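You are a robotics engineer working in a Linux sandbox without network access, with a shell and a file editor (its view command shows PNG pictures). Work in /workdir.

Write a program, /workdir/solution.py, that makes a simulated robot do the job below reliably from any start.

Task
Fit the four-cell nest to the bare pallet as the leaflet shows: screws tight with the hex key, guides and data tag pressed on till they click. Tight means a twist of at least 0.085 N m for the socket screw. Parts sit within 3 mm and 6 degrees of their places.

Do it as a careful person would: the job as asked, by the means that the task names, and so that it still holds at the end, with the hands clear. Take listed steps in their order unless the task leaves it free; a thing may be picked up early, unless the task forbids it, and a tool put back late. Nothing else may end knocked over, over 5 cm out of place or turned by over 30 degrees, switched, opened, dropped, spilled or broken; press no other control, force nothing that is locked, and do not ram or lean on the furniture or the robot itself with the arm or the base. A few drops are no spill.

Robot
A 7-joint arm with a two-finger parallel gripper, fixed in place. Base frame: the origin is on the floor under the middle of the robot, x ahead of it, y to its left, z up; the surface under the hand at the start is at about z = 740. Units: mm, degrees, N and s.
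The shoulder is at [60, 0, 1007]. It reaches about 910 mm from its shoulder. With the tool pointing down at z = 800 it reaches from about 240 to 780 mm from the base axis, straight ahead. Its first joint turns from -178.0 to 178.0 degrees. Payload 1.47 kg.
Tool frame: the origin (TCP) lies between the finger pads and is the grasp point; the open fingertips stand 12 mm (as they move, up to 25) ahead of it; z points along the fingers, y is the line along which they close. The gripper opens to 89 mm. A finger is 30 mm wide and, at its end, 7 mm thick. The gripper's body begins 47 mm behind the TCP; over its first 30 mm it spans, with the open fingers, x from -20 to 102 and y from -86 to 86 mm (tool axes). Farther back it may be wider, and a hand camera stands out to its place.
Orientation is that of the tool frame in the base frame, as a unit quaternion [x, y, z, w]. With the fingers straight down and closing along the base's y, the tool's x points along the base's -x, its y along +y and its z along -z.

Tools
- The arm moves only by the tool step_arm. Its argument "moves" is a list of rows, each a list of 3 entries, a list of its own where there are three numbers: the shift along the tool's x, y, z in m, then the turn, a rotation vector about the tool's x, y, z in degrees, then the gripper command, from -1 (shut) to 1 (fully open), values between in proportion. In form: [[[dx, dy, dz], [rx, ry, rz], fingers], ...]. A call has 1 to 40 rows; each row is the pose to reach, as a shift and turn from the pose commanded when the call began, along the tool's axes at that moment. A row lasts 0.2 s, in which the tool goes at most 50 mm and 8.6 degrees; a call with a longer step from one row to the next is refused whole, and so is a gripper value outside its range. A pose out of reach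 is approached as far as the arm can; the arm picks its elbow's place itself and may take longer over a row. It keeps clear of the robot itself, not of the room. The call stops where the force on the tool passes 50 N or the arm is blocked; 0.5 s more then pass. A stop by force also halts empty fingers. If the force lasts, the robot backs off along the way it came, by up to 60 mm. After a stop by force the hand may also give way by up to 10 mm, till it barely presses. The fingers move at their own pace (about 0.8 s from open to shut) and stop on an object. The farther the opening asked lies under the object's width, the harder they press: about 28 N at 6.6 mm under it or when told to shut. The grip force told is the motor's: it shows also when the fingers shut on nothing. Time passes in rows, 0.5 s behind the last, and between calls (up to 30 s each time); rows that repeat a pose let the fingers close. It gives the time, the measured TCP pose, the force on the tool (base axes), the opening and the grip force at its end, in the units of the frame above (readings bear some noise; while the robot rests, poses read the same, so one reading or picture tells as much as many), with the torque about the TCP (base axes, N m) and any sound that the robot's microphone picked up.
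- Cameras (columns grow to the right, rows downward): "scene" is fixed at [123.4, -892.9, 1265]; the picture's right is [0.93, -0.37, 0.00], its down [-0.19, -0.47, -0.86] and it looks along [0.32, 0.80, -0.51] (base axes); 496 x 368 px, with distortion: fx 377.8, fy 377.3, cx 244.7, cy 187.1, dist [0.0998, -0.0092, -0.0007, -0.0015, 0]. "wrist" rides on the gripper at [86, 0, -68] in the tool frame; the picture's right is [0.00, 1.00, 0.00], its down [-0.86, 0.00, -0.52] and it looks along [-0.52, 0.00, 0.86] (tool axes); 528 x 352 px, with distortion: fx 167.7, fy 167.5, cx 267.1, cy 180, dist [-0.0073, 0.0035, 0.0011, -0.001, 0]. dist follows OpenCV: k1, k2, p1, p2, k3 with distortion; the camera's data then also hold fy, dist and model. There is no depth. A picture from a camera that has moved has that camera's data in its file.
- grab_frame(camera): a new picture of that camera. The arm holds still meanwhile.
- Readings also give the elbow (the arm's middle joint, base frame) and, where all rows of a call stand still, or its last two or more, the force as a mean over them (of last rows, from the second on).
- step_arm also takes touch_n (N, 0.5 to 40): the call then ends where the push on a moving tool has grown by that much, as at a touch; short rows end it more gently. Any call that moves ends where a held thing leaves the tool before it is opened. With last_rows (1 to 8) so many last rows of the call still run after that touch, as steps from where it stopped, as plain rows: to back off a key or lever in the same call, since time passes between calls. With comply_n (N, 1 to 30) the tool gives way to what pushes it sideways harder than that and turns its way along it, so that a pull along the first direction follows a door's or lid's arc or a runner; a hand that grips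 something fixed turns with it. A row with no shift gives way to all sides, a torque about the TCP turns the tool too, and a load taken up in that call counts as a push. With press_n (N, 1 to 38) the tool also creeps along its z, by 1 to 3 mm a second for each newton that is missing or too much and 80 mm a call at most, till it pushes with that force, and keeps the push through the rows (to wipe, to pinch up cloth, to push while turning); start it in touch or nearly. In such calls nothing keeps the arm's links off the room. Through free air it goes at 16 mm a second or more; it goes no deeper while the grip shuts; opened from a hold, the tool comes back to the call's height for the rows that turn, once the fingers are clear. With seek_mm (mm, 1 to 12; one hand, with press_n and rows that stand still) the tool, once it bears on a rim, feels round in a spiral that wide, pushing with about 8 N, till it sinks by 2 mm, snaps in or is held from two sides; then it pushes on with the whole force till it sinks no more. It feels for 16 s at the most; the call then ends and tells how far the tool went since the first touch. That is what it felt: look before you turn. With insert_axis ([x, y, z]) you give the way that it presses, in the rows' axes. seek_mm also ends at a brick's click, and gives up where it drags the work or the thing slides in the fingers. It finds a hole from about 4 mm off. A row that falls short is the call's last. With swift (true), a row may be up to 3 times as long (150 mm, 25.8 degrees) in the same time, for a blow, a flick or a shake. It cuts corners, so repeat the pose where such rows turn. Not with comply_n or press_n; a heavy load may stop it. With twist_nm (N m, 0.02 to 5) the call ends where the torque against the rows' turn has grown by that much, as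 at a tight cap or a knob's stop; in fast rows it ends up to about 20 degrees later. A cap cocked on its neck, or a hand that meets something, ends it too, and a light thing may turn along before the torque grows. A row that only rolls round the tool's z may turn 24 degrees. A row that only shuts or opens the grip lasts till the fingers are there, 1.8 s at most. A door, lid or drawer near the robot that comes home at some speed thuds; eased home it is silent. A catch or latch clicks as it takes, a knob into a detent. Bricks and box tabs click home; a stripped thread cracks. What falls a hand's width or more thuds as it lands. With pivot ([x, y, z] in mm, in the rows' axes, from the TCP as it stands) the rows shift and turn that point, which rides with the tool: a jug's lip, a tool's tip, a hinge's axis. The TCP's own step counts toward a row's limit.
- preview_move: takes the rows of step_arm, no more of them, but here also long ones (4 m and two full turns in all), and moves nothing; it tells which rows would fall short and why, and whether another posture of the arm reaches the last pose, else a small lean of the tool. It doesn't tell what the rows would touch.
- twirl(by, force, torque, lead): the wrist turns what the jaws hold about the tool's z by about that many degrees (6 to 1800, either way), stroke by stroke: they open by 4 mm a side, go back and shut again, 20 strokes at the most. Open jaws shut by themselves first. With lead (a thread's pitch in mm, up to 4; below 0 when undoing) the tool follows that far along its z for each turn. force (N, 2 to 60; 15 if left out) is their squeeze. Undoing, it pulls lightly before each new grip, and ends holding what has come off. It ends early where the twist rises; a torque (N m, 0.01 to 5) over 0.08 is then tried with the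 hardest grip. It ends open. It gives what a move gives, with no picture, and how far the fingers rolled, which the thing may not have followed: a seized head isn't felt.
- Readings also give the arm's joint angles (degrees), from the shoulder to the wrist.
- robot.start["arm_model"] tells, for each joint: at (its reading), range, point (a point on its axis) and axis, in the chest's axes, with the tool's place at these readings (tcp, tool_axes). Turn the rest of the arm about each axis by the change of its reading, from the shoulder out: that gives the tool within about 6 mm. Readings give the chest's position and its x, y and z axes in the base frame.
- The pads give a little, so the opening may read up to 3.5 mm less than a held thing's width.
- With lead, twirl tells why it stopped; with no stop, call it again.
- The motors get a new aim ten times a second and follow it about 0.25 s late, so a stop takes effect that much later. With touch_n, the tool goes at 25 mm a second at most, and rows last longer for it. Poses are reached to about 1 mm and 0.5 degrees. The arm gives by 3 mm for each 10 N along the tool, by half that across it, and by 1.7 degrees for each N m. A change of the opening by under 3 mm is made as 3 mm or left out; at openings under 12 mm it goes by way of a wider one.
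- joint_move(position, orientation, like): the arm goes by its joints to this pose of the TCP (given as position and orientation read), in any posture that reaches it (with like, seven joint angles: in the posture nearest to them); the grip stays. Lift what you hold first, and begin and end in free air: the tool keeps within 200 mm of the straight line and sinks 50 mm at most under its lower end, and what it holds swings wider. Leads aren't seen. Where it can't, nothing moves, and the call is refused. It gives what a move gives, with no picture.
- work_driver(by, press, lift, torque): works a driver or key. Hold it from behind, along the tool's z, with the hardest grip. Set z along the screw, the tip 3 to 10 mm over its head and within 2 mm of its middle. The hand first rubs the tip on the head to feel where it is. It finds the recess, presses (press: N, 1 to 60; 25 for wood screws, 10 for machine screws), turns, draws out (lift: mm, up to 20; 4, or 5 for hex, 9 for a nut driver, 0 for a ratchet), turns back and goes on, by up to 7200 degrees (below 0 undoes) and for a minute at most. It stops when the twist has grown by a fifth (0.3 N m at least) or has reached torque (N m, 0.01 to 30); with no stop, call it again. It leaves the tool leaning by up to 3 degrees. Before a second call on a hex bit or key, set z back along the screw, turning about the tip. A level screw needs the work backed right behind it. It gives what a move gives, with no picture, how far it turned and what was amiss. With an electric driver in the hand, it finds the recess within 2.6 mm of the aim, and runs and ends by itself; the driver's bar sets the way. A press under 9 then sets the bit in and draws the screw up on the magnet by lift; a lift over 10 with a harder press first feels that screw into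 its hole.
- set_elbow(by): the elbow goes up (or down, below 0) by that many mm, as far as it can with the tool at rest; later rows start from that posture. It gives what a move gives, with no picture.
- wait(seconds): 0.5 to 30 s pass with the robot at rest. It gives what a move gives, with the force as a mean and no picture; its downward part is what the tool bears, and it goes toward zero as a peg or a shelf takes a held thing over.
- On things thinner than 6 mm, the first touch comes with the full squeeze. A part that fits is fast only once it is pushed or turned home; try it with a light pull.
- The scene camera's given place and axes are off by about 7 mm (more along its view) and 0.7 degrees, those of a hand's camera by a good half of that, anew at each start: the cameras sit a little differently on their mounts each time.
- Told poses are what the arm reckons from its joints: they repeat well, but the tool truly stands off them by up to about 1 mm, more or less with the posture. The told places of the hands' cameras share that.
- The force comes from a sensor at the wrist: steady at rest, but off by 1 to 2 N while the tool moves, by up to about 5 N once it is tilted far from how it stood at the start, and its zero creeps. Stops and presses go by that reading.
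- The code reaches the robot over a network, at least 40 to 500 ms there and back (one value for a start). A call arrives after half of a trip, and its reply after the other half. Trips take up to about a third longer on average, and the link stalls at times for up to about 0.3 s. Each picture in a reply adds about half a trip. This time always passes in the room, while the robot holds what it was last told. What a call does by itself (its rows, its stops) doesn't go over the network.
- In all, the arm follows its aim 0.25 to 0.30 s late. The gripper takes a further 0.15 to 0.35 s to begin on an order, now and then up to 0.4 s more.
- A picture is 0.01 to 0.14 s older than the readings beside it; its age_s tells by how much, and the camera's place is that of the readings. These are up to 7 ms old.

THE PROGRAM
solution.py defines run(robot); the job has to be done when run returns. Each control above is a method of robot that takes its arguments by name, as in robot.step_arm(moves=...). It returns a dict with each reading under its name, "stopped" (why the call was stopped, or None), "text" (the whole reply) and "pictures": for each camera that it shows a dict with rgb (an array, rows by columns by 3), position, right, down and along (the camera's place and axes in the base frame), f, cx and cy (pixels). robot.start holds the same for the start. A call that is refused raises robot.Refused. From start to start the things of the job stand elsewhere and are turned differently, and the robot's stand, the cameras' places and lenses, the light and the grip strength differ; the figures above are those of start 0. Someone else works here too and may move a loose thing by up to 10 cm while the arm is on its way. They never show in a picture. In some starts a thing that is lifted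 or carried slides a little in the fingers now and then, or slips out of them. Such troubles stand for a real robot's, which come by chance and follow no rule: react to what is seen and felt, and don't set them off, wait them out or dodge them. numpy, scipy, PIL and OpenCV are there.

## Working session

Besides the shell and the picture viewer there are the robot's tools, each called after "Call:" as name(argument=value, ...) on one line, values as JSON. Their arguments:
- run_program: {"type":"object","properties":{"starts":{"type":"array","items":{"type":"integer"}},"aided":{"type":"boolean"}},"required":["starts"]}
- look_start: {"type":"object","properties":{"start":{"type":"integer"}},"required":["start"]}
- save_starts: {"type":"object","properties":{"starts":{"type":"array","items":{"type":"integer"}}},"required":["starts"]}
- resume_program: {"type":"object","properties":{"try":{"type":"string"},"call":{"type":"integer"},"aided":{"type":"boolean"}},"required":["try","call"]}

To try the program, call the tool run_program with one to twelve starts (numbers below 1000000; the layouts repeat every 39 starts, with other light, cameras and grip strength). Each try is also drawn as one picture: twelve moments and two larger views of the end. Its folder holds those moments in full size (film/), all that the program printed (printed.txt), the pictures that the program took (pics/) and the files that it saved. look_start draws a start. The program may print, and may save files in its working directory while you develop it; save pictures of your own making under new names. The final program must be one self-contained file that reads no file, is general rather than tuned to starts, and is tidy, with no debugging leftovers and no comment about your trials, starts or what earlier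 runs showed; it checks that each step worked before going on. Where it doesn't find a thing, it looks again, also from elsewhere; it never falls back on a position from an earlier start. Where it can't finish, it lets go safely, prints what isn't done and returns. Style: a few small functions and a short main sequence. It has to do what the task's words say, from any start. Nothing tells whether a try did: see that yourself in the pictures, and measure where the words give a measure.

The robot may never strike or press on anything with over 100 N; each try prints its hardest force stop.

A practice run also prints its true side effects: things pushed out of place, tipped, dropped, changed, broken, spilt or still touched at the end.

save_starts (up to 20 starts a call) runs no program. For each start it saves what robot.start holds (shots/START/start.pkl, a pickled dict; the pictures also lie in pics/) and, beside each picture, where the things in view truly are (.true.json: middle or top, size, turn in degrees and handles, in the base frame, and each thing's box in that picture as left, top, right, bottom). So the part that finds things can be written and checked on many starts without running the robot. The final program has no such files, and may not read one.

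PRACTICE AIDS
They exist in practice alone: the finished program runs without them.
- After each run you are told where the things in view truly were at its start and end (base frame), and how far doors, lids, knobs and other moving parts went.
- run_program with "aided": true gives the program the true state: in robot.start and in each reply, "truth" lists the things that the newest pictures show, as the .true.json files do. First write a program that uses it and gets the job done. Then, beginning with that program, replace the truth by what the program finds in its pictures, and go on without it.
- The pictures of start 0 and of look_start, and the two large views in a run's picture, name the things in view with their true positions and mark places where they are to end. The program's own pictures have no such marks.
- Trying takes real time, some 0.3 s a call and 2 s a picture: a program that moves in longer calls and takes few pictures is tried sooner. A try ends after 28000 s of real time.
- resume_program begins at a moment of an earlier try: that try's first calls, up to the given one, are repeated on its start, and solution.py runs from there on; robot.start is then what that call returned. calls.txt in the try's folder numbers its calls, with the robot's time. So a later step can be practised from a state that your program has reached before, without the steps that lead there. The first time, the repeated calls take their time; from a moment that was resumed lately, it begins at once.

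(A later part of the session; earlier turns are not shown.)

```bash
cd /workdir && cat src/g_station.py src/h_planning.py
```

```text
# ---------------------------------------------------------------- the station: where it is, and looking at it

# Where the camera stands (x, y, z) and what it looks at (x, y), in the pallet's frame.
CALIBRATION_VIEWS = [((150, -110, 170), (150, -30)), ((60, 0, 150), (130, 0)),
                     ((150, 80, 150), (150, 10)), ((230, 0, 190), (140, 0))]
SURVEY_VIEWS = [((40, -200, 260), (30, -110)), ((250, -200, 230), (240, -120)), ((430, -160, 230), (410, -80)),
                ((400, 170, 230), (390, 90)), ((245, 120, 200), (245, 50)), ((0, 170, 240), (0, 90)),
                ((-380, 120, 270), (-380, 20)), ((-300, -200, 270), (-320, -110))]
NOOK_VIEWS = [((362, -110, 150), (364, -60)), ((366, -20, 190), (364, -40)), ((245, -80, 170), (245, -40)),
              ((245, 20, 170), (245, 50)), ((460, 0, 190), (420, 10)), ((340, 120, 170), (350, 80))]
FURTHER_VIEWS = [((x, y, 200), (x, y + 30)) for x, y in
                 ((500, -200), (300, -220), (100, -220), (-100, -220), (-300, -220), (-500, -200), (-500, 0), (-500, 200),
                  (-300, 200), (-260, 0), (-120, 140), (0, -40), (120, 140), (300, 220), (500, 200), (540, 0))]


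class Station:
    """The fixed things on the bench."""

    def __init__(self, arm):
        self.arm = arm
        self.pallet = self.rack = self.leaflet = None
        x, y, _ = arm.model.shoulder
        self.robot_boxes = Boxes.of((x - 70, x + 70, y - 70, y + 70, 600, 1080))

    @property
    def bench_top(self):
        return self.pallet[2, 3] - PALLET_HEIGHT

    def supports(self):
        """Everything fixed that a part can lie on."""
        boxes = (PALLET_BODY + Boxes.of((-1000, 1500, -260, 800, -100, -PALLET_HEIGHT))).at(self.pallet)
        return boxes if self.rack is None else boxes + RACK_BODY.at(self.rack)

    def surroundings(self):
        """Everything else that is fixed, and the room that is not the robot's."""
        beyond = Boxes.of((-900, -680, -400, 800, -30, 800), (600, 1500, -260, 800, -30, 110), (-900, 900, 560, 800, -30, 800))
        if self.leaflet is None:
            leaflet = Boxes.of((-330, 330, 0, 100, 0, 330)).at(self.pallet @ pose((0, 135, -30)) @ turn(-X * 25))
        else:
            leaflet = LEAFLET_BOXES.at(self.leaflet)
        return self.robot_boxes + (PALLET_PINS + beyond).at(self.pallet) + leaflet

    def ground(self, x0, x1, y0, y1):
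        """A map of points on the bench and on what is fixed to it, between limits in the pallet's frame."""
        x, y = np.meshgrid(np.arange(x0, x1, CELL), np.arange(y0, y1, CELL))
        points = apply(self.pallet, np.stack([x, y, 0 * x], -1))
        points[..., 2] = np.maximum(self.supports().top(points), self.bench_top)
        return points

    def view_from(self, eyes, eye_costs, target, obstacles):
        """Bring the camera to the best of the eyes that the arm can get to, and take a picture of the target."""
        arm = self.arm
        turns = list(itertools.product(range(0, 360, 20), (0, -20, -38)))
        tools = np.tile([tool_axes(side, tilt) for side, tilt in turns], (len(eyes), 1, 1))
        cost = (eye_costs[:, None] + np.abs(turns)[:, 1] / 60).ravel()
        eyes = np.repeat(eyes, len(turns), 0)
        tools[:, :3, 3] = eyes - tools[:, :3, :3] @ arm.mount[:3, 3]
        sight = np.einsum('ni,nij->nj', unit(target - eyes), (tools @ arm.mount)[:, :3, :3])
        off_centre = angle_between(sight, unit(Z - 0.3 * Y))
        usable = (off_centre < 30) & (sight[:, 1] < 0.08) & np.isfinite(cost)
        usable[usable] = arm.body().at(tools[usable]).gap(obstacles) > 18
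        tools, cost = tools[usable], (cost + off_centre / 15)[usable]
        if len(tools):
            q, strain = arm.model.solve(tools)
            cost += np.where(arm.clearance(q, obstacles) > 15, strain, np.inf) + np.abs(q - arm.joints).max(1) / 200
        for i in [i for i in np.argsort(cost) if np.isfinite(cost[i])][:3]:
            try:
                arm.travel(tools[i], obstacles, q[i])
                return arm.look()
            except Dropped:
                raise
            except Trouble as trouble:
                print('another viewpoint is needed:', trouble)
        raise Trouble('there is no viewpoint')

    def view_near(self, eye, target, obstacles):
        pulls = np.array([0, 50, 110, 180, -50])
        inwards = unit((self.arm.model.shoulder - eye) * [1, 1, 0])
        return self.view_from(eye + pulls[:, None] * inwards, np.abs(pulls) / 40, target, obstacles)

    def views_from(self, viewpoints, obstacles):
        """Pictures from those of the viewpoints, given in the pallet's frame, that the arm can get to."""
        views = []
        for eye, target in viewpoints:
            eye = eye + np.random.uniform(-8, 8, 3)
            try:
                views.append(self.view_near(apply(self.pallet, eye), apply(self.pallet, (*target, -20)), obstacles))
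            except Trouble as trouble:
                print('a viewpoint is left out:', trouble)
        return views

    def close_views(self, target, obstacles, blockers, count=2):
        """Pictures of the target from near by and from different sides."""
        ways = np.array([apply(turn(Z * side) @ turn(Y * slant), Z) for side in range(0, 360, 30) for slant in (15, 32, 48)])
        ranges = np.repeat([140, 175, 220, 280], len(ways))
        ways = np.tile(ways, (4, 1))
        eyes = target + ways * ranges[:, None]
        around = target + 8 * np.array([X, -X, Y, -Y]) + 4 * Z
        cost = ranges / 60 + np.array([4 * np.mean(blockers.ray_hits(eye, around) < 0.93) for eye in eyes])
        cost += np.abs(angle_between(ways, Z) - 32) / 30
        views = []
        for _ in range(count):
            views.append(self.view_from(eyes, cost, target, obstacles))
            cost = cost + np.maximum(0, 55 - angle_between(ways, unit(views[-1].eye - target))) / 8
        return views

    def search_pallet(self):
        """Find the pallet's pattern of holes, looking round the bench as far as needed."""
        view, level = self.arm.look(), BENCH_TOP + PALLET_HEIGHT
        unknown = self.robot_boxes + Boxes.of((-2000, 2000, -2000, 2000, 0, BENCH_TOP + 200))
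        for reach, bearing in itertools.product((520, 380), (0, 45, -45, 22, -22, 75, -75)):
            self.pallet = find_pattern(dark_spots(view, level), PALLET_DOTS, level, spare=1)
            if self.pallet is not None:
                return
            target = apply(turn(Z * bearing), (reach, 0, level))
            view = self.view_near(apply(turn(Z * bearing), (reach + 40, 0, level + 350)), target, unknown)
        raise Trouble('the pallet is not to be seen')

    def search_rack(self, views):
        for view in views:
            spots = dark_spots(view, self.bench_top + RACK_DOTS[0, 2])
            spots = spots[np.abs(apply(inverse(self.pallet), spots)[:, :2] / [225, 125]).max(1) > 1]
            self.rack = find_pattern(spots, RACK_DOTS, self.bench_top, spare=0, tolerance=2.5)
            if self.rack is not None:
                return
        raise Trouble('the rack is not to be seen')

    def search_leaflet(self, views):
        ground = self.ground(-420, 420, 130, 420)
        ground[..., 2] = self.bench_top
        self.leaflet = find_leaflet(views, ground)
        if self.leaflet is None:
            raise Trouble('the leaflet is not to be seen')

    def feel_pallet(self):
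        """Measure the height of the pallet's top with the fingertips."""
        arm = self.arm
        spot = self.pallet @ pose((140, -70, fingertip(0))) @ tool_axes(90)
        arm.opening = 0
        arm.travel(raised(spot, 90), self.supports() + self.surroundings())
        arm.grip(0)
        arm.move(raised(spot, 12))
        touched = not arm.move(raised(spot, -8), stride=1.5, touch=2.0)
        height = arm.tool[2, 3] - fingertip(0)
        arm.opening = FULL_OPENING
        arm.move(raised(spot, 90))
        if not touched or abs(height - self.pallet[2, 3]) > 6:
            raise Trouble('the top of the pallet is not where it was seen')
        self.pallet[2, 3] = height

    def calibrate(self, views):
        """Fit the camera's error and the poses of pallet and rack to the holes seen in the views."""
        arm = self.arm
        mounts = np.array([inverse(view.read_tool) @ view.told for view in views])
        arm.mount = pose(np.median(mounts[:, :3, 3], 0), Rotation.from_matrix(mounts[:, :3, :3]).mean().as_matrix())
        for reach in (25.0, 0.0):
            patterns = [(self.pallet, PALLET_DOTS)] + ([] if self.rack is None else [(self.rack, RACK_DOTS)])
            seen = [(view, i, *measure_dots(view, aligned(view, frame, dots, reach), dots))
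                    for view in views for i, (frame, dots) in enumerate(patterns)]

            def placed(x):
                frames = [nudged(frame, np.r_[x[6 + 3 * i:8 + 3 * i], 0, 0, 0, x[8 + 3 * i]])
                          for i, (frame, _) in enumerate(patterns)]
                return arm.correction @ nudged(np.eye(4), x[:6]), frames

            def misfit(x):
                correction, frames = placed(x)
                errors = [(view.project(apply(frames[i], points), view.told @ correction) - pixels).ravel()
                          for view, i, points, pixels in seen]
                return np.concatenate(errors + [0.01 * x])

            fit = least_squares(misfit, np.zeros(12), loss='soft_l1', f_scale=0.3, x_scale='jac')
            arm.correction, frames = placed(fit.x)
            self.pallet, self.rack = frames[0], frames[1] if self.rack is not None else None
            for view in views:
                view.locate(arm.mount, arm.correction)
        if sum(len(points) for *_, points, _ in seen) < 14 or np.median(np.abs(fit.fun)) > 0.5:
            raise Trouble('the camera could not be calibrated')


# ---------------------------------------------------------------- planning grasps

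LEANS = np.arange(-180, 180, 7.5)
APPROACH = 45.0


class Holds:
    """The ways to pinch a part across one width: tool poses in its frame, by lean and by place on the pads."""

    def __init__(self, width, axes, middle, patch, across, depths, least=0.4, extra=0.0, firm=True):
        self.width, self.firm = width, firm
        spots = [(s * x, 0, fingertip(width) - depth) for x in across for s in (-1, 1)[x == 0:] for depth in depths]
        self.poses = np.array([[pose(middle) @ axes @ tool_axes(0, lean) @ pose(np.negative(spot)) for spot in spots]
                               for lean in LEANS])
        contact = apply(pose(middle) @ axes, [(x, 0, z) for x in np.linspace(-1, 1, 9) * patch[0]
                                              for z in np.linspace(-1, 1, 9) * patch[1]])
        on_pad = np.einsum('aoij,nj->aoni', inverse(self.poses)[..., :3, :], np.c_[contact, np.ones(len(contact))])
        depth = fingertip(width) - on_pad[..., 2]
        inset = np.minimum(PAD_HALF_WIDTH - np.abs(on_pad[..., 0]), np.minimum(depth, 36 - depth))
        cover = np.clip(inset / 2.5, 0, 1).mean(-1)
        cover /= cover.max()
        self.costs = np.where(cover >= least, extra + 2.5 * (1 - cover) + np.abs(spots)[:, 0] / 40, np.inf)


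ACROSS, LENGTHWISE, ENDWISE, REVERSED = np.eye(4), turn(Z * 90), turn(X * 90), turn(Z * 180)


def slanting_holds(length, thickness, depths):
    """Holds at any angle to a lying pin, which swings into line as the fingers shut."""
    return [Holds(length * abs(np.sin(angle)) + thickness * np.cos(angle), turn(X * np.degrees(angle)), (0, 0, 0), (0, 0),
                  (0, 5, 9), depths, extra=7.0, firm=False) for angle in np.radians([*range(-75, -10, 15), *range(15, 91, 15)])]


HOLDS = {
    RAIL: [Holds(28, ACROSS, (x, 0, 0), (20, 11), (0,), (2, 5, 7, 9), 0.5, abs(x) / 25) for x in (0, -25, 25, -50, 50)]
          + [Holds(width, axes, (x, 0, 0), (20, 12), (0,), (-4, -2, 0, 4), 0.3, 3 + abs(x) / 25, False)
             for width, axes in ((28, ACROSS), (22, ENDWISE)) for x in (0, -50, 50)],
    GUIDE: [Holds(18, ACROSS, (0, 0, -2), (22, 18), (0, 12), (-6, 0, 6, 12), 0.3),
            Holds(64, LENGTHWISE, (0, 0, -2), (9, 18), (0, 6, 11, 16), (-4, 0, 3, 6, 9, 13), 0.25),
            Holds(40, ENDWISE, (0, 0, 0), (22, 5), (0, 12), (2, 6, 12), 0.3, 0.5)],
    TAG: [Holds(32, ACROSS, (0, 0, 0), (0, 7), (0, 6, 9, 11), (3, 4.5, 6, 10, 14)),
          Holds(16, ENDWISE, (0, 0, 0), (10, 10), (0,), (3, 8, 13), 0.3, 0.5)],
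    PEG: [Holds(20, ACROSS, (0, 0, 4), (0, 11), (0, 5, 8, 11), (0, 3, 5, 8, 12))] + slanting_holds(38, 18, (3, 6)),
    POST: [Holds(16, ACROSS, (0, 0, 3), (0, 8), (0, 5, 8, 10, 12), (0, 3, 4.5, 6, 9, 12))] + slanting_holds(32, 14, (3, 5)),
    SCREW: [Holds(10, ACROSS, (0, 0, 14), (0, 3), (0, 7, 10, 11, 12, 13), (1.4, 2, 2.6, 3.2, 3.8, 4.4, 6)),
            Holds(10, ACROSS, (0, 0, 2), (0, 4), (0, 7, 11, 13), (1, 1.6, 2.2, 2.8, 3.4), extra=1.5, firm=False),
            Holds(34, ENDWISE, (0, 0, 0), (0, 0), (0, 7, 10, 12, 13), (1, 1.6, 2.2, 2.8, 3.4), extra=1.5, firm=False)]
           + slanting_holds(34, 9, (1.6, 2.4, 3.2)),
    KEY: [Holds(18, axes, (0, 0, 43), (20, 6), (0,), (4, 8, 14)) for axes in (ACROSS, REVERSED)]
         + [Holds(72, axes, (0, 0, 43), (6, 6), (0, 6, 10), (3, 5, 8, 12), 0.4, 0.5) for axes in (LENGTHWISE, LENGTHWISE @ REVERSED)]
         + [Holds(18, axes, (x, 0, 43), (10, 6), (0,), (2, 5), 0.4, 2.0, False) for axes in (ENDWISE, ENDWISE @ REVERSED) for x in (-22, 22)]}


@dataclass
class Plan:
    """A move of a part with one grasp."""
    cost: float
    width: float
    opening: float
    start: np.ndarray       # poses of the part
    goal: np.ndarray
    hold: np.ndarray        # the tool's pose in the part's frame
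    joints: tuple           # postures at the start and the goal
    firm: bool              # whether the hold is good enough for fitting


@dataclass
class Scene:
    """What a plan has to keep clear of."""
    supports: Boxes
    others: Boxes

    def penalty(self, hand, tools):
        """Zero where the hand has room at the tool poses and above them; infinite where it has none."""
        cost = np.full(len(tools), np.inf)
        free = hand.at(tools).gap(self.supports.grown([1.3, 1.3, 0]), 1.0) > 0.3
        if free.any():
            way = np.array([backed(tools[free], height) for height in (0, 12, 26, APPROACH)])
            gap = np.minimum(hand.at(way).gap(self.others, 6.0).min(0),
                             hand.at(raised(tools[free], 6)).gap(self.supports, 6.0))
            cost[free] = np.where(gap > 1.2, ((6 - gap) / 3.5) ** 2, np.inf)
        return cost


def alike(kind, T, step=15):
    """The poses that are as good as T for the part. The key is to end turned as it began."""
    if not kind.is_round:
        return np.array([T] if kind is KEY and T[2, 2] > 0.95 else [T, T @ REVERSED])
    level = np.degrees(np.arctan2(T[2, 1], T[2, 0])) if abs(T[2, 2]) < 0.99 else 0
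    return np.array([T @ turn(Z * (level + spin)) for spin in range(0, 360, step)])


def postures(model, frames, holds, scene):
    """For each frame and lean: the arm's posture, and a cost that is infinite where there is none."""
    tools = frames[:, None] @ holds.poses[:, holds.costs.min(0).argmin()]
    tilt = np.degrees(np.arctan2(-tools[..., 2, 0], -tools[..., 2, 2]))
    roll = np.abs(np.degrees(np.arcsin(tools[..., 2, 1].clip(-1, 1))))
    usable = (tilt > -72) & (tilt < 54) & (roll < np.clip(roll.min() + 1, 28, 66))
    joints, cost = np.zeros((*tilt.shape, 7)), np.full(tilt.shape, np.inf)
    if usable.any():
        joints[usable], strain = model.solve(tools[usable])
        clear = model.wrist_boxes(joints[usable]).gap(scene.supports + scene.others) > 5
        cost[usable] = np.where(clear, strain, np.inf) + (tilt[usable] / 55) ** 2 + roll[usable] / 8
    return joints, cost


def plan_move(model, kind, starts, goals, scene, firm=True, limit=np.inf):
    """The best move from one of the starts to one of the goals, or None; both are (poses, costs)."""
    best = None
    (starts, start_costs), (goals, goal_costs) = starts, goals
    for holds in HOLDS[kind]:
        if firm and not holds.firm or holds.costs.min() >= limit:
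            continue
        pick_joints, pick_cost = postures(model, starts, holds, scene)
        if not np.isfinite(pick_cost).any():
            continue
        put_joints, put_cost = postures(model, goals, holds, scene)
        pick_cost, put_cost = (pick_cost.T + start_costs).T, (put_cost.T + goal_costs).T
        bounds = holds.costs + (pick_cost.min(0) + put_cost.min(0))[:, None]
        openings = [min(holds.width + extra, FULL_OPENING) for extra in (15, 7)]
        hands = [hand_boxes(holds.width, opening) for opening in openings]
        for lean, spot in zip(*np.unravel_index(np.argsort(bounds, None), bounds.shape)):
            if bounds[lean, spot] >= limit:
                break
            hold = holds.poses[lean, spot]
            i, k = np.flatnonzero(np.isfinite(pick_cost[:, lean])), np.flatnonzero(np.isfinite(put_cost[:, lean]))
            picks = scene.penalty(hands[1], starts[i] @ hold) + 0.7
            if not np.isfinite(picks).any():
                continue
            picks = np.array([scene.penalty(hands[0], starts[i] @ hold), picks])
            puts = scene.penalty(hands[1], goals[k] @ hold) + put_cost[k, lean]
            swing = np.abs(pick_joints[i, None, lean] - put_joints[k, lean]).max(-1) / 400
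            total = holds.costs[lean, spot] + (picks.min(0) + pick_cost[i, lean])[:, None] + puts + swing
            a, b = np.unravel_index(total.argmin(), total.shape)
            if total[a, b] < limit:
                limit = total[a, b] - 0.25
                best = Plan(total[a, b], holds.width, openings[picks[:, a].argmin()], starts[i[a]], goals[k[b]], hold,
                            (pick_joints[i[a], lean], put_joints[k[b], lean]), holds.firm)
    return best


# ---------------------------------------------------------------- planning pushes

PUSH_LENGTHS = np.arange(0, 73, 6.0)


@dataclass
class Push:
    """A push with a fingertip, which brings a part out of a nook."""
    cost: float
    opening: float
    start: np.ndarray       # tool poses
    end: np.ndarray
    joints: np.ndarray
    on_shank: bool          # the fingertip draws a screw along by the underside of its head


def push_worth(model, part, way, scene, nooks):
    """For each length of a push: how much room it wins, away from known nooks; -inf once the part meets something."""
    floor = apply(part.pose, part.kind.points)[:, 2].min()
    walls = (scene.supports + scene.others).above(floor + 1.5)
    shifts = np.array([pose(length * way) for length in PUSH_LENGTHS])
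    places = part.place + shifts[:, :3, 3]
    column = sum((part.boxes().at(pose(Z * height)) for height in range(10, 100, 10)), part.boxes())
    room = column.at(shifts).gap(walls, 28.0) - np.maximum(0, distance(places, model.shoulder) - 700) / 2
    room -= sum(np.maximum(0, 20 - distance(places, nook)) for nook in nooks)
    gaps = part.boxes().at(shifts).gap(walls)
    free = (gaps > min(gaps[0], 0.5) - 1) & np.isfinite(scene.supports.top(places + 30 * way))
    worth = room - room[0] + np.minimum(PUSH_LENGTHS, 36) / 10 - PUSH_LENGTHS / 30
    return np.where(np.logical_and.accumulate(free) & (PUSH_LENGTHS > 10), worth, -np.inf)


def push_starts(part, way, opening, turns, on_shank):
    """Tool poses with a fingertip behind the part or on a screw's shank, and how badly they bear on it."""
    points = apply(part.pose, part.kind.points) - part.place
    fingers = np.array(list(itertools.product(np.linspace(-1, 1, 7) * PAD_HALF_WIDTH,
                                              np.outer((-1, 1), (opening / 2, opening / 2 + 7)).ravel(),
                                              fingertip(opening) - np.arange(0, 20, 2.5))))
    aside = np.cross(Z, way)
    bottom, top = points[:, 2].min(), points[:, 2].max()
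    heights = {bottom + 1.2: 0}
    if part.kind is SCREW and part.pose[2, 2] < -0.85:
        heights = {top - 7: 0}
    elif part.kind is not SCREW and top - bottom < 24:
        heights[top - 4] = 3
    poses, costs = [], []
    for T, height in itertools.product(turns, heights):
        tip = apply(T, fingers)
        lowest = tip[:, 2].min()
        across, front = tip[tip[:, 2] < lowest + 5] @ aside, (tip[tip[:, 2] < lowest + 9] @ way).max()
        if on_shank:
            spot = apply(part.pose, (0, 0, 6)) + 3 * Z - front * way
        else:
            spot = part.place + height * Z + ((points @ way).min() - front - 2.5) * way
        for offset in np.linspace(across.min() + 1, across.max() - 1, 5):
            poses.append(pose(spot - offset * aside - lowest * Z) @ T)
            costs.append(heights[height] + 8 / (2 + min(offset - across.min(), across.max() - offset)))
    return np.array(poses), np.array(costs)


def plan_push(model, part, yaw, scene, nooks):
    """The push that gives the part most room, or None. Edges near by are taken to run along yaw."""
    sides = yaw + np.arange(0, 360, 22.5)
    ways = [(turn(Z * side)[:3, 0], False) for side in sides]
    if part.kind is SCREW and abs(part.pose[2, 2]) < 0.5:
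        ways.append((unit(part.pose[:3, 2] * [1, 1, 0]), True))
    worths = [push_worth(model, part, way, scene, nooks) + np.random.uniform(-1, 1) for way, _ in ways]
    best, obstacles = Push(np.inf, 0, None, None, None, False), scene.supports + scene.others
    for k in sorted(range(len(ways)), key=lambda k: -worths[k].max()):
        way, on_shank = ways[k]
        for opening, rolls in ((0, (0,)), (50, (-16, 16))):
            if 3 - worths[k].max() + opening / 50 >= best.cost:
                break
            turns = [tool_axes(side, tilt) @ turn(X * roll) for side in sides for tilt in (0, -25, 25, -40, -55) for roll in rolls]
            hand = hand_boxes(opening)
            tools, costs = push_starts(part, way, opening, turns, on_shank)
            costs += scene.penalty(hand, tools) + opening / 50 + angle_between(tools[:, :3, 2], -Z) / 25
            tools, costs = tools[np.isfinite(costs)], costs[np.isfinite(costs)]
            if len(tools):
                paths = np.array([pose((length + 3) * way) for length in PUSH_LENGTHS]) @ tools[:, None]
                free = hand.at(paths.reshape(-1, 4, 4)).gap(obstacles.grown([1, 1, 0]), 1.0).reshape(paths.shape[:2]) > 0
                worth = np.where(np.logical_and.accumulate(free, 1), worths[k], -np.inf)
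                ends = paths[np.arange(len(paths)), worth.argmax(1)]
                joints, strain = model.solve(backed(tools, APPROACH))
                costs += strain + model.solve(tools, joints)[1] + model.solve(ends, joints)[1] - worth.max(1)
                costs[model.wrist_boxes(joints).gap(obstacles, 80.0) < 10] = np.inf
                i = costs.argmin()
                if costs[i] < best.cost:
                    best = Push(costs[i], opening, tools[i], ends[i], joints[i], on_shank)
    return best if np.isfinite(best.cost) else None
```

```bash
cd /workdir && cat src/i_stock.py src/j_handling.py
```

```text
# ---------------------------------------------------------------- keeping track of the parts

COUNTS = {RAIL: 2, KEY: 1, GUIDE: 2, TAG: 1, PEG: 1, POST: 4, SCREW: 4}
WHOLE_BENCH = (-620, 620, -260, 380)


class Stock(Station):
    """The station with the parts that lie about and those that are fitted."""

    def __init__(self, arm):
        super().__init__(arm)
        self.loose, self.fitted = [], []
        self.gone = []          # parts that were not there at a closer look

    def supports(self):
        return sum((part.boxes() for part in self.fitted if part.kind is RAIL), super().supports())

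    def scene(self, *without):
        parts = [part for part in self.loose + self.fitted if part not in without]
        boxes = [part.boxes() for part in parts if part.kind is not RAIL or part in self.loose]
        if self.missing(KEY) and (self.arm.load is None or self.arm.load.kind is not KEY):
            boxes.append(KEY.boxes.at(self.rack @ KEY_STAND).grown(3))
        return Scene(self.supports(), sum(boxes, self.surroundings()))

    def obstacles(self, *without):
        scene = self.scene(*without)
        return scene.supports + scene.others

    def blockers(self, without=None):
        """What can hide a part from the camera."""
        boxes = [part.boxes().grown(0.5) for part in self.loose + self.fitted if part is not without]
        return sum(boxes, super().supports() + PALLET_PINS.at(self.pallet) + LEAFLET_BOXES.at(self.leaflet))

    def set_up(self):
        """Find the fixed things, calibrate the camera on them, and find the parts."""
        self.rack = self.leaflet = None
        self.search_pallet()
        self.feel_pallet()
        unknown = self.supports() + self.surroundings() + Boxes.of((230, 600, -200, 200, -30, 85)).at(self.pallet)
        views = self.views_from(CALIBRATION_VIEWS, unknown)
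        self.calibrate(views)
        views += self.views_from(SURVEY_VIEWS, unknown)
        self.search_rack(views)
        self.calibrate(views)
        self.search_leaflet(views)
        self.search(views, WHOLE_BENCH)
        return True

    def missing(self, kind):
        return COUNTS[kind] - sum(part.kind is kind for part in self.loose + self.fitted)

    def find(self, kind, views, limits):
        """Parts of a kind that are not known yet. What is seen where a close look found nothing counts for less."""
        blockers = self.blockers()
        if kind is RAIL:
            known = [part for part in self.loose + self.fitted if part.kind is RAIL]
            rails = find_rails(known, views, self.bench_top + np.array([0, PALLET_HEIGHT]), blockers)
            if rails:
                return rails
        if kind is KEY:
            key = self.fit_near(Part(KEY, self.rack @ KEY_STAND), views)
            if key.match > 0.45:
                return [key]
        gone = [part.place for part in self.gone if part.kind is kind]
        parts = find_coloured(kind, self.missing(kind) + len(gone[:3]), views, self.ground(*limits), self.supports(), blockers)
        for part in parts:
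            part.match -= 0.15 * sum(distance(part.place, place) < 20 for place in gone)
        return sorted([part for part in parts if part.match > 0.45], key=lambda part: -part.match)[:self.missing(kind)]

    def search(self, views, limits):
        for kind in COUNTS:
            if views and self.missing(kind) > 0:
                self.loose += self.find(kind, views, limits)

    def limits_round(self, place, reach):
        (x0, x1, y0, y1), (x, y, _) = WHOLE_BENCH, apply(inverse(self.pallet), place)
        x, y = np.clip(x, x0, x1), np.clip(y, y0, y1)
        return max(x - reach, x0), min(x + reach, x1), max(y - reach, y0), min(y + reach, y1)

    def fit_near(self, part, views):
        """The part as the views show it close to its pose. The key can lean and spin in a hole."""
        blockers = self.blockers(part)
        views = best_views(views, part.kind, part.pose, blockers)
        if part.is_upright_rail():
            return fit_rail(part.pose, views, blockers)
        if part.is_standing_key():
            in_hole = yielding(turns=(X, Y, Z), lever=-34 * part.pose[:3, 2])
            fits = [fit_outline(KEY, part.pose @ turn(Z * spin), views, blockers, in_hole) for spin in range(-75, 76, 25)]
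            return max(fits, key=lambda key: key.match - np.linalg.norm(rotation_between(key.pose, part.pose)) / 200)
        return fit_outline(part.kind, part.pose, views, blockers, RESTING, (4, 3, 2, 1.5))

    def measure(self, part, views):
        """Bring the part's pose up to date; returns False where it is no longer there."""
        blockers = self.blockers(part)
        if part.is_upright_rail() or part.is_standing_key():
            found = [self.fit_near(part, views)]
        else:
            ground = self.ground(*self.limits_round(part.place, part.kind.size / 2 + 20))
            found = [settle(part.kind, [part.pose], views, self.supports(), blockers)]
            found[0].match -= 0.03
            found += find_coloured(part.kind, 1, views, ground, self.supports(), blockers)
        best = max(found, key=lambda other: other.match)
        if best.match > 0.45:
            part.pose, part.match = best.pose, best.match
        return best.match > 0.45

    def look_round(self, place, blockers):
        """Look closely at a place, and bring what is known of the parts there up to date."""
        views = self.close_views(place, self.obstacles(), blockers)
        for part in sorted(self.loose, key=lambda part: distance(part.place, place)):
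            in_view = all(view.shows(part.place[None], self.blockers(part))[0] for view in views)
            away = distance(part.place, place)
            if away < 1 or in_view and away < 100 + part.kind.size / 2:
                if not self.measure(part, views) and (away < 1 or part.kind is not KEY):
                    self.loose.remove(part)
                    self.gone.append(part)
        self.search(views, self.limits_round(place, 220))

    def inspect(self, part):
        """The part as it lies now; where it has gone, the nearest of its kind is looked at."""
        for _ in range(3):
            self.look_round(part.place, self.blockers(part))
            if part in self.loose:
                return part
            place, others = part.place, [other for other in self.loose if other.kind is part.kind]
            part = min(others, key=lambda other: distance(other.place, place), default=None)
            if part is None or distance(part.place, place) > 150:
                self.look_for_missing(place)
                break
        raise Trouble('it is no longer where it was seen')

    def look_for_missing(self, first_place, kind=None):
        """Look round a place; for a kind, go on over the whole bench till a part of it is found."""
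        wanted = list(COUNTS) if kind is None else [kind]
        before = sum(map(self.missing, wanted))
        x, y, _ = apply(inverse(self.pallet), first_place)
        near = [((x + dx, y + dy, 230), (x + dx / 2, y + dy / 2)) for dx, dy in ((-80, -80), (80, -80), (0, 60))]
        rounds = [near] if kind is None else [near, NOOK_VIEWS, SURVEY_VIEWS, FURTHER_VIEWS]
        for viewpoints in rounds:
            if sum(map(self.missing, wanted)) == before > 0:
                self.search(self.views_from(viewpoints, self.obstacles()), WHOLE_BENCH)


# ---------------------------------------------------------------- handling a part

PECKS = [(0, 0), (1.3, 0), (-1.3, 0), (0, 1.2), (0, -1.2), (1.5, 1.3), (-1.5, -1.3), (1.5, -1.3), (-1.5, 1.3),
         (2.6, 0), (-2.6, 0), (0, 2.4), (0, -2.4), (3.9, 0), (-3.9, 0)]


class Handler(Stock):
    """The single actions on parts."""

    def __init__(self, arm):
        super().__init__(arm)
        self.taken_by = None    # the plan by which the held part was taken
        self.doubted = 0 * Z    # where a last look before a grasp has called for a closer one

    def hover(self, tool, joints, height=APPROACH):
        """Go to a pose above the tool pose, in a posture like the given one."""
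        above = self.arm.away(tool, height)
        (joints,), (strain,) = self.arm.model.solve(above, joints)
        if not np.isfinite(strain):
            raise Trouble('the pose is out of reach')
        self.arm.travel(above, self.obstacles(), joints)

    def feel_down(self, tool, beyond):
        """Go down to the tool pose and a little beyond; returns how far above it something was touched, or None."""
        arm = self.arm
        if arm.aim[2, 3] > tool[2, 3] + 9 and not arm.move(arm.away(tool, 5), stride=5, touch=4):
            return arm.tool[2, 3] - tool[2, 3]
        return None if arm.move(arm.away(tool, -beyond), stride=1.5, touch=2) else arm.tool[2, 3] - tool[2, 3]

    def reach_down(self, tool):
        """Bring the empty hand down to a pose; fingertips that go close to the ground feel for it."""
        arm = self.arm
        drops = np.arange(0, 3, 0.1)
        sunk = hand_boxes(arm.opening).at(np.array([raised(tool, -drop) for drop in drops])).gap(self.supports()) < 0
        room = drops[sunk.argmax()] if sunk.any() else None
        touched = self.feel_down(tool, 0 if room is None else room + 2)
        if touched is not None and touched > (1.5 if room is None else 2.5 - room):
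            raise Trouble('something is in the way of the fingers')
        if room is not None:
            arm.move(tool if touched is None else raised(tool, touched + room))

    def take(self, part, plan):
        arm = self.arm
        tool = plan.start @ plan.hold
        self.hover(tool, plan.joints[0])
        arm.grip(plan.opening)
        view = arm.look()
        seen = self.fit_near(part, [view])
        in_view = len(outline(view, part.kind, part.pose, self.blockers(part))[0]) > 30
        amiss = seen.match < 0.25 or seen.match > 0.5 and distance(seen.place, part.place) > 3
        if in_view and amiss and distance(part.place, self.doubted) > 2:
            self.doubted = part.place
            raise Trouble(f'the {part.kind.name} seems to have moved')
        self.reach_down(tool)
        arm.grip(0)
        if not (abs(arm.width - plan.width) < 2.5 if plan.firm else 2 < arm.width < plan.width + 4):
            arm.grip(plan.opening)
            raise Trouble(f'the {part.kind.name} is not properly between the fingers')
        self.loose.remove(part)
        self.taken_by, arm.load, arm.held_width = plan, Part(part.kind, inverse(plan.hold)), arm.width
        arm.move(raised(tool, APPROACH), stride=20)

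    def let_go(self):
        arm = self.arm
        arm.load = None
        arm.grip(min(arm.width + 8, FULL_OPENING))
        arm.rise(APPROACH, stride=15)

    def lay_down(self, goal, joints):
        """Put the held part down in a resting pose, which may be in a hole."""
        kind = self.arm.load.kind
        depth = self.supports().top(goal[None, :3, 3])[0] - apply(goal, kind.points)[:, 2].min()
        if depth > 5 and goal[2, 2] > 0.85:
            if not self.insert(goal, joints, depth):
                raise Trouble(f'the {kind.name} does not go into its hole')
        else:
            tool = goal @ inverse(self.arm.load.pose)
            self.hover(tool, joints)
            self.feel_down(tool, 3)
        self.loose.append(Part(kind, goal))
        self.let_go()

    def insert(self, goal, joints, entry):
        """Lower the held part to its goal, by entry into its holes or onto its pins. Returns whether it went in."""
        arm = self.arm
        self.hover(goal @ inverse(arm.load.pose), joints, max(APPROACH, entry + 25))
        self.check_hold()
        tool = goal @ inverse(arm.load.pose)
        arm.move(raised(tool, entry + 14))
        if self.feel_down(raised(tool, entry), 4) is not None and not self.find_way_in():
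            return False
        if arm.tool[2, 3] > tool[2, 3] + 1:
            arm.move(raised(arm.aim, tool[2, 3] - 1 - arm.aim[2, 3]), stride=2.5, touch=3)
        if arm.load.kind is not SCREW:
            arm.press(8)
        return arm.tool[2, 3] - tool[2, 3] < max(3.5, entry - 5)

    def find_way_in(self):
        """With the held part on a rim, feel for the way in. A part that would turn in the fingers is not dragged."""
        arm = self.arm
        rim = arm.tool
        across = unit(np.cross(rim[:3, 1], Z))
        for i, (x, y) in enumerate(PECKS if arm.load.kind in (SCREW, KEY) else PECKS[:1]):
            if i:
                there = pose(x * across + y * rim[:3, 1]) @ rim
                arm.move(raised(arm.aim, 3), raised(there, 3), stride=3)
                if self.feel_down(there, 4) is None:
                    return True
            arm.press(5, 0.6)
            if arm.tool[2, 3] < rim[2, 3] - 2.5:
                return True
        if arm.load.kind not in (SCREW, KEY):
            arm.press(10, seek_mm=4)
        return arm.tool[2, 3] < rim[2, 3] - 2.5

    def check_hold(self):
        """Notice where the held part has slid or turned in the fingers."""
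        arm = self.arm
        if abs(arm.width - arm.held_width) > 3:
            raise Trouble(f'the {arm.load.kind.name} has shifted in the fingers')
        if arm.load.kind is KEY:
            view = arm.look()
            view.hand = view.hand.grown(-1.5)
            T, (x, y, z, _) = view.tool @ arm.load.pose, view.tool[:3].T
            in_pads = yielding([x, y / 3, z], [x / 3, y], apply(view.tool, 12 * Z) - T[:3, 3])
            fits = [fit_outline(KEY, pose(slide * z) @ T, [view], self.blockers(), in_pads) for slide in (0, 7, 14)]
            seen = max(fits, key=lambda part: part.match)
            if seen.match > 0.5:
                arm.load.pose = inverse(view.tool) @ seen.pose

    def press_home(self, part, force):
        """Press on the top of a part with shut fingers."""
        arm = self.arm
        top = apply(part.pose, (0, 0, part.kind.points[:, 2].max()))
        turns = np.array([tool_axes(side, tilt) for side in range(0, 360, 30) for tilt in (0, -20)])
        tools = pose(top) @ turns @ pose((0, 0, -fingertip(0)))
        joints, strain = arm.model.solve(raised(tools, APPROACH))
        costs = (strain + self.scene(part).penalty(hand_boxes(0, arm.width), tools) + angle_between(tools[:, :3, 2], -Z) / 4
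                 + np.abs(joints - arm.joints).max(1) / 100)
        i = costs.argmin()
        if not np.isfinite(costs[i]):
            raise Trouble(f'the top of the {part.kind.name} is out of reach')
        self.hover(tools[i], joints[i])
        arm.grip(0)
        arm.move(raised(tools[i], 16))
        self.feel_down(tools[i], 3)
        arm.press(force, 2.4)
        arm.rise(APPROACH)
        arm.grip(FULL_OPENING)

    def shove(self, part, push):
        arm = self.arm
        self.hover(push.start, push.joints)
        arm.grip(push.opening)
        touched = self.feel_down(push.start, 4)
        if touched is not None and touched > 3:
            raise Trouble('something is in the way of the fingers')
        height = (touched or 0) + (-1.2 if push.on_shank else 1.2 * (touched is not None))
        arm.move(raised(push.start, height))
        arm.move(raised(push.end, height), stride=5, touch=10)
        way = (arm.tool[:3, 3] - push.start[:3, 3]) * [1, 1, 0]
        part.pose = pose(way * max(0, 1 - 3 / np.linalg.norm(way))) @ part.pose
        arm.move(raised(pose(-2 * unit(way)) @ arm.aim, 3), raised(push.start, 3), raised(push.start, APPROACH), stride=20)
```

```bash
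cd /workdir && cat src/k_job.py src/z_main.py
```

```text
# ---------------------------------------------------------------- the job

ATTEMPTS = 16
SCREW_RISE = 5.0        # how far a screw stands up before it is turned in
KEY_REACH = 98.0        # from the TCP to the tip of the held key
KEY_PRESS = 5.2         # N
TIGHT = 0.15            # N m
FIRST_ROLL = -160.0     # the wrist's angle at the start of a stroke
STROKE = np.r_[0, 0, 0, np.linspace(0, 307, 14)]    # five flats of the key, and its play in the socket
STROKES = 28
SOCKET_AIMS = [apply(turn(Z * side), (reach, 0, 0)) for reach, sides in
               ((0, [0, 0]), (1.2, [0, 120, 240, 60, 180, 300]), (0, [0]), (2.2, range(30, 360, 45))) for side in sides]
STAGING_SPOTS = [(-165, -70), (-165, 70), (150, -85), (150, 85)]
RAIL_SPOTS = [(0, 0), (-150, -45), (150, -45), (-198, -70), (-198, 70), (198, -70), (-150, -99), (150, -99)]
SPARE_SPOTS = [(x, y) for x in (-290, -370) for y in (-130, -40, 50)] + [(x, -185) for x in range(-200, 401, 100)]


@dataclass(eq=False)
class Slot:
    """A place where a part belongs."""
    kind: Kind
    pose: np.ndarray
    entry: float            # how far above it the part meets its holes or pins
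    needs_click: bool = False

    def goals(self):
        """Poses to let the part go in, and their costs; a screw may slide down the rest of the way."""
        heights = {0: 0.0, 7: 0.2, 11: 0.5, 15: 1.2} if self.kind is SCREW else {0: 0.0}
        poses = [alike(self.kind, raised(self.pose, height)) for height in heights]
        return np.vstack(poses), np.repeat(list(heights.values()), len(poses[0]))

    def holds(self, part):
        """Whether the part sits in the slot; the key may lean and spin a little."""
        foot = (0, 0, self.kind.points[:, 2].min())
        lean, spin = (angle_between(part.pose[:3, i], self.pose[:3, i]) for i in (2, 0))
        spin = 0 if self.kind.is_round else min(spin, 180 - spin) / (3 if self.kind is KEY else 1)
        return (part.kind is self.kind and part.match > 0.45 and max(lean, spin) < 5.5
                and distance(apply(part.pose, foot), apply(self.pose, foot)) < 2.2)


def good_rests(kind):
    return [rest for rest in kind.rests if rest is not INVERTED]


def righting_turns(rail):
    """Turns that stand a rail on an edge, from which it tips a quarter turn nearer to upright."""
    up = rail.pose[2, 2]
    return [UPRIGHT] if up > 0.8 else [42 * X, -42 * X] if up > -0.7 else [118 * X, -118 * X]


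class Job(Handler):
    """The steps of the job."""

    def __init__(self, arm):
        super().__init__(arm)
        self.nooks = []         # places that parts had to be pushed out of

    def slots(self, kind, spots, level, entry, needs_click=False):
        return [Slot(kind, self.pallet @ pose((x, y, level + kind.seat)), entry, needs_click) for x, y in spots]

    def persist(self, step, *arguments):
        """Repeat a step till it tells that it is done."""
        for _ in range(ATTEMPTS):
            try:
                if step(*arguments):
                    return
            except Trouble as trouble:
                print('trying again:', trouble)
                self.recover(trouble)
        raise Stuck('many attempts have failed')

    def put_back(self):
        """Lay a part that is still held down where it came from, or failing that on a free spot."""
        arm = self.arm
        for _ in range(2):
            try:
                return arm.load and self.lay_down(self.taken_by.start, self.taken_by.joints[0])
            except Dropped:
                raise
            except Trouble as trouble:
                print('while putting back:', trouble)
                arm.rise(APPROACH, stride=15)
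        self.set_aside()

    def set_aside(self):
        """Lay the held part down on a free spot, as the present hold allows."""
        arm, kind = self.arm, self.arm.load.kind
        attitudes = [rotation_between(self.pallet, self.taken_by.start)] * (kind is not KEY)
        poses = self.resting_poses(arm.load, STAGING_SPOTS + SPARE_SPOTS, kind.rests + attitudes, spin=15)
        tools = poses @ inverse(arm.load.pose)
        tilts = angle_between(tools[:, :3, 2], -Z)
        poses, tools, tilts = poses[tilts < 72], tools[tilts < 72], tilts[tilts < 72]
        if len(poses):
            joints, strain = arm.model.solve(tools)
            costs = strain + self.scene().penalty(hand_boxes(arm.width, arm.width + 8), tools) + tilts / 30
            if np.isfinite(costs.min()):
                return self.lay_down(poses[costs.argmin()], joints[costs.argmin()])
        raise Trouble(f'there is no place to put the {kind.name} down')

    def recover(self, trouble):
        """Get the hand clear and empty, and find what has been dropped."""
        arm = self.arm
        for _ in range(0 if self.leaflet is None else 2):
            try:
                place = arm.tool[:3, 3]
                if arm.clearance(arm.joints[None], self.obstacles())[0] < 20:
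                    arm.rise(APPROACH, stride=15)
                if isinstance(trouble, Dropped):
                    self.look_for_missing(place)
                return self.put_back()
            except Trouble as further:
                print('while recovering:', further)
                trouble = further

    def withdraw(self):
        """Put down what is still held, or failing that let go of it just over the bench, and take the hand away."""
        arm = self.arm
        with contextlib.suppress(Trouble):
            self.put_back()
        with contextlib.suppress(Trouble):
            if arm.load is not None:
                arm.move(raised(arm.aim, self.bench_top - arm.aim[2, 3]), stride=10, touch=3)
                self.let_go()
        with contextlib.suppress(Trouble):
            arm.rise(100)

    def resting_poses(self, part, spots, turns, spin=180):
        """Poses with the given turns in which the part can be laid down on those of the spots that are free."""
        kind, supports, poses = part.kind, self.supports(), []
        places = apply(self.pallet, [(x, y, 0) for x, y in spots])
        places[:, 2] = supports.top(places)
        core = np.clip(0.8 * kind.points, [-18, -50, -50], [18, 50, 50])
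        rests = np.array([turn(Z * yaw) @ rest for yaw in range(0, 360, 30) for rest in kind.laid(turns)])
        for place in places[np.isfinite(places[:, 2])]:
            laid = pose(place, self.pallet[:3, :3]) @ rests
            free = kind.boxes.at(laid).gap(self.obstacles(part).above(place[2] + 1.5)) > 13
            poses += [alike(kind, T, spin) for T in laid[free] if supports.top(apply(T, core)).min() > place[2] - 1]
        return np.vstack([np.zeros((0, 4, 4))] + poses)

    def plan(self, part, goals, *without, **options):
        return plan_move(self.arm.model, part.kind, (alike(part.kind, part.pose), 0), goals, self.scene(part, *without), **options)

    def move_part(self, part, plan):
        self.take(part, plan)
        self.lay_down(plan.goal, plan.joints[1])

    def plan_to_rest(self, part, spots, turns, *without):
        poses = self.resting_poses(part, spots, turns)
        return self.plan(part, (poses, 0), *without, firm=False) if len(poses) else None

    def plan_staging(self, part, slot):
        """A move that lays the part down so that it can be taken to its slot from there, or None."""
        def onward(poses):
            return plan_move(self.arm.model, part.kind, (poses, 0), slot.goals(), self.scene(part))

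        if part.kind is RAIL:
            return self.plan_to_rest(part, RAIL_SPOTS + SPARE_SPOTS, righting_turns(part))
        ways = []
        for rest in good_rests(part.kind):
            poses = self.resting_poses(part, STAGING_SPOTS + SPARE_SPOTS[:3], [rest])
            first = self.plan(part, (poses, 0), firm=False) if len(poses) else None
            second = first and onward(alike(part.kind, first.goal))
            if first and not second:
                second = onward(poses)
                better = second and self.plan(part, (alike(part.kind, second.start), 0), firm=False)
                if not better:
                    ways.append((np.random.uniform(20, 30) + 5 * (second is None), first))
                first = better
            if first:
                ways.append((first.cost + second.cost, first))
        return min(ways, key=lambda way: way[0], default=(0, None))[1]

    def clear_away(self, part):
        """Move a part that is in the way to a spare spot. Returns whether there was a way."""
        if part.is_standing_key():
            holes = [self.rack @ pose((x, y, 0)) @ KEY_STAND for x, y, _, radius in RACK_DOTS if radius < 3.5]
            self.persist(self.advance, Slot(KEY, max(holes, key=lambda hole: distance(hole[:3, 3], part.place)), 14))
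            return True
        part = self.inspect(part)
        plan = self.plan_to_rest(part, SPARE_SPOTS, good_rests(part.kind))
        if plan:
            self.move_part(part, plan)
        return plan is not None

    def rearrange(self, part, slot):
        """Do one thing towards being able to take the part to its slot."""
        plan = self.plan_staging(part, slot)
        if plan is not None:
            return self.move_part(part, plan)
        gaps = {other: other.boxes().gap(part.boxes(), 90.0) for other in self.loose if other is not part}
        neighbours = sorted((other for other in gaps if gaps[other] < 90), key=gaps.get)
        for other in neighbours[:3]:
            if self.plan_to_rest(part, STAGING_SPOTS, good_rests(part.kind), other) and self.clear_away(other):
                return
        push = plan_push(self.arm.model, part, heading(self.pallet[:3, 0]), self.scene(part), self.nooks)
        if push is not None:
            self.nooks.append(part.place)
            return self.shove(part, push)
        if not any(map(self.clear_away, neighbours)):
            raise Trouble(f'there is no way to take the {part.kind.name}')

    def choose(self, slot):
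        """The loose part that is easiest to take to the slot."""
        parts = [part for part in self.loose if part.kind is slot.kind]
        best, limit = min(parts, key=lambda part: distance(part.place, self.arm.tool[:3, 3])), np.inf
        for part in parts if len(parts) > 1 else []:
            plan = self.plan(part, slot.goals(), limit=limit)
            if plan is not None:
                best, limit = part, plan.cost
        return best

    def advance(self, slot):
        """Do one thing towards filling the slot. Returns whether it is filled."""
        kind = slot.kind
        self.put_back()
        for part in self.loose:
            if slot.holds(part):
                return self.settle_in(slot, part)
        room = kind.boxes.at(slot.pose).grown(2) + kind.boxes.at(raised(slot.pose, slot.entry)).grown(2)
        for part in self.loose:
            if part.kind is not kind and part.boxes().gap(room) < 0:
                self.clear_away(part)
                return False
        if not any(part.kind is kind for part in self.loose):
            self.look_for_missing(slot.pose[:3, 3], kind)
            return False
        in_slot = [part for part in self.loose if part.kind is kind and part.boxes().gap(room) < 0]
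        part = self.inspect(in_slot[0] if in_slot else self.choose(slot))
        plan = self.plan(part, slot.goals())
        if plan is None:
            self.rearrange(part, slot)
            return False
        self.take(part, plan)
        clicks = self.arm.clicks
        if not self.insert(plan.goal, plan.joints[1], slot.entry - (plan.goal[2, 3] - slot.pose[2, 3])):
            raise Trouble(f'the {kind.name} does not go in')
        slot.needs_click &= self.arm.clicks == clicks
        self.let_go()
        return self.settle_in(slot, None)

    def settle_in(self, slot, known):
        """See that the part sits in the slot, and press it home where it has to click."""
        arm = self.arm
        part = Part(slot.kind, slot.pose)
        self.loose = [other for other in self.loose if other is not known] + [part]
        if slot.needs_click:
            clicks = arm.clicks
            self.press_home(part, 35)
            slot.needs_click = arm.clicks == clicks
        seen = self.fit_near(part, [arm.look()])
        if not slot.holds(seen):
            seen = self.fit_near(part, self.close_views(part.place, self.obstacles(), self.blockers(part)))
        if not slot.holds(seen):
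            self.look_round(part.place, self.blockers(part))
            return False
        if slot.kind is KEY:
            part.pose = seen.pose
        elif not slot.needs_click:
            self.loose.remove(part)
            self.fitted.append(part)
        return not slot.needs_click

    def fit(self, slot):
        self.persist(self.advance, slot)

    def key_stand(self):
        return Slot(KEY, self.rack @ KEY_STAND, STAND_DEPTH)

    def take_key(self):
        """Take the key from its stand, deep in the fingers and in line with them."""
        stand = self.key_stand()
        if not any(stand.holds(part) for part in self.loose):
            self.fit(stand)
        key = self.inspect(next(part for part in self.loose if part.kind is KEY))
        if not stand.holds(key):
            raise Trouble('the key is not in its stand')
        holds = np.array([pose((0, 0, KEY_TIP[2] + KEY_REACH)) @ tool_axes(side) for side in (0, 180)])
        joints, strain = self.arm.model.solve(raised(key.pose @ holds, APPROACH))
        i = np.argmin(strain + self.scene(key).penalty(hand_boxes(18, 33), key.pose @ holds))
        self.take(key, Plan(0, 18, 33, key.pose, stand.pose, holds[i], (joints[i], joints[i]), True))
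        self.taken_by.start = stand.pose

    def key_tip(self):
        """Where the tip of the held key is in the tool's frame. A key that has shifted much has to be taken anew."""
        self.check_hold()
        tip = apply(self.arm.load.pose, KEY_TIP)
        if abs(tip[0]) > 5 or not -6 < tip[2] - KEY_REACH < 9:
            raise Trouble('the key has shifted in the fingers')
        return tip

    def is_tight(self, tip, free_twist):
        """Turn the key on slowly and read the twist, then ease it."""
        arm = self.arm
        for _ in range(4):
            arm.rub([arm.aim @ turn(Z * roll) for roll in (4, 8, 9, 9)], KEY_PRESS, pivot=tip.tolist())
            twist = arm.twist - free_twist
            if twist > TIGHT:
                break
        for _ in range(8):
            if arm.twist - free_twist > 0.03:
                arm.move(arm.aim @ turn(-Z * 4))
        return twist > TIGHT

    def tighten(self, slot):
        """Turn the screw of a slot in with the key, stroke by stroke, till it is tight."""
        arm = self.arm
        if arm.load is None:
            self.take_key()
        over = pose(apply(slot.pose, (0, 0, 17)) + KEY_REACH * Z) @ tool_axes(0)
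        (joints,), _ = arm.model.solve(raised(over, 30))
        over, joints[6] = over @ turn(Z * (FIRST_ROLL - joints[6])), FIRST_ROLL
        self.hover(over, joints, 30)
        free_twist, aims, lowest = arm.twist, itertools.cycle(SOCKET_AIMS), np.inf
        aim = next(aims)
        for count in range(STROKES):
            tip = self.key_tip()
            on_head = pose(aim) @ over @ pose(KEY_REACH * Z - tip)
            arm.move(raised(on_head, 3), stride=10)
            stopped = arm.rub([arm.aim @ turn(Z * roll) for roll in STROKE], KEY_PRESS, twist_nm=TIGHT, pivot=tip.tolist())
            tight = stopped and self.is_tight(tip, free_twist)
            height = arm.tool[2, 3] - on_head[2, 3]
            arm.move(raised(arm.aim, 6), raised(arm.aim, 30 - height), stride=10)
            if tight:
                screw = min(self.fitted, key=lambda part: distance(part.place, slot.pose[:3, 3]))
                screw.pose = raised(slot.pose, -SCREW_RISE)
                return True
            if count >= 5 and height > lowest - 0.3:
                aim = next(aims)
            lowest = min(lowest, height) if count >= 4 else np.inf
            arm.swing(joints, raised(over, 30))
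        raise Trouble('the screw does not get tight')


def steps(job):
    """The leaflet's steps in their order: what each is called, the job's method for it and what that works on."""
    rails = job.slots(RAIL, RAIL_PLACES, 0, 12)
    screws = job.slots(SCREW, SCREW_HOLES, RAIL_HEIGHT + SCREW_RISE, 23)
    rest = (job.slots(GUIDE, GUIDE_PLACES, 0, 10, needs_click=True) + job.slots(POST, POST_HOLES, RAIL_HEIGHT, 12)
            + job.slots(PEG, [FOUR_CELL_HOLE], 0, 12) + job.slots(TAG, [TAG_STUD], 0, 8, needs_click=True))
    return ([(f'fit a {slot.kind.name}', job.advance, slot) for slot in rails + screws]
            + [('tighten a screw', job.tighten, slot) for slot in screws]
            + [('put the key back', job.advance, job.key_stand())]
            + [(f'fit a {slot.kind.name}', job.advance, slot) for slot in rest])


def run(robot):
    job, left = Job(Arm(robot)), None
    try:
        job.persist(job.set_up)
        left = steps(job)
        while left:
            job.persist(*left[0][1:])
            left.pop(0)
        print('the nest is fitted')
    except Stuck as reason:
        print(f'{reason}; not done:', 'all of the job' if left is None else ', '.join(name for name, *_ in left))
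    job.withdraw()
```

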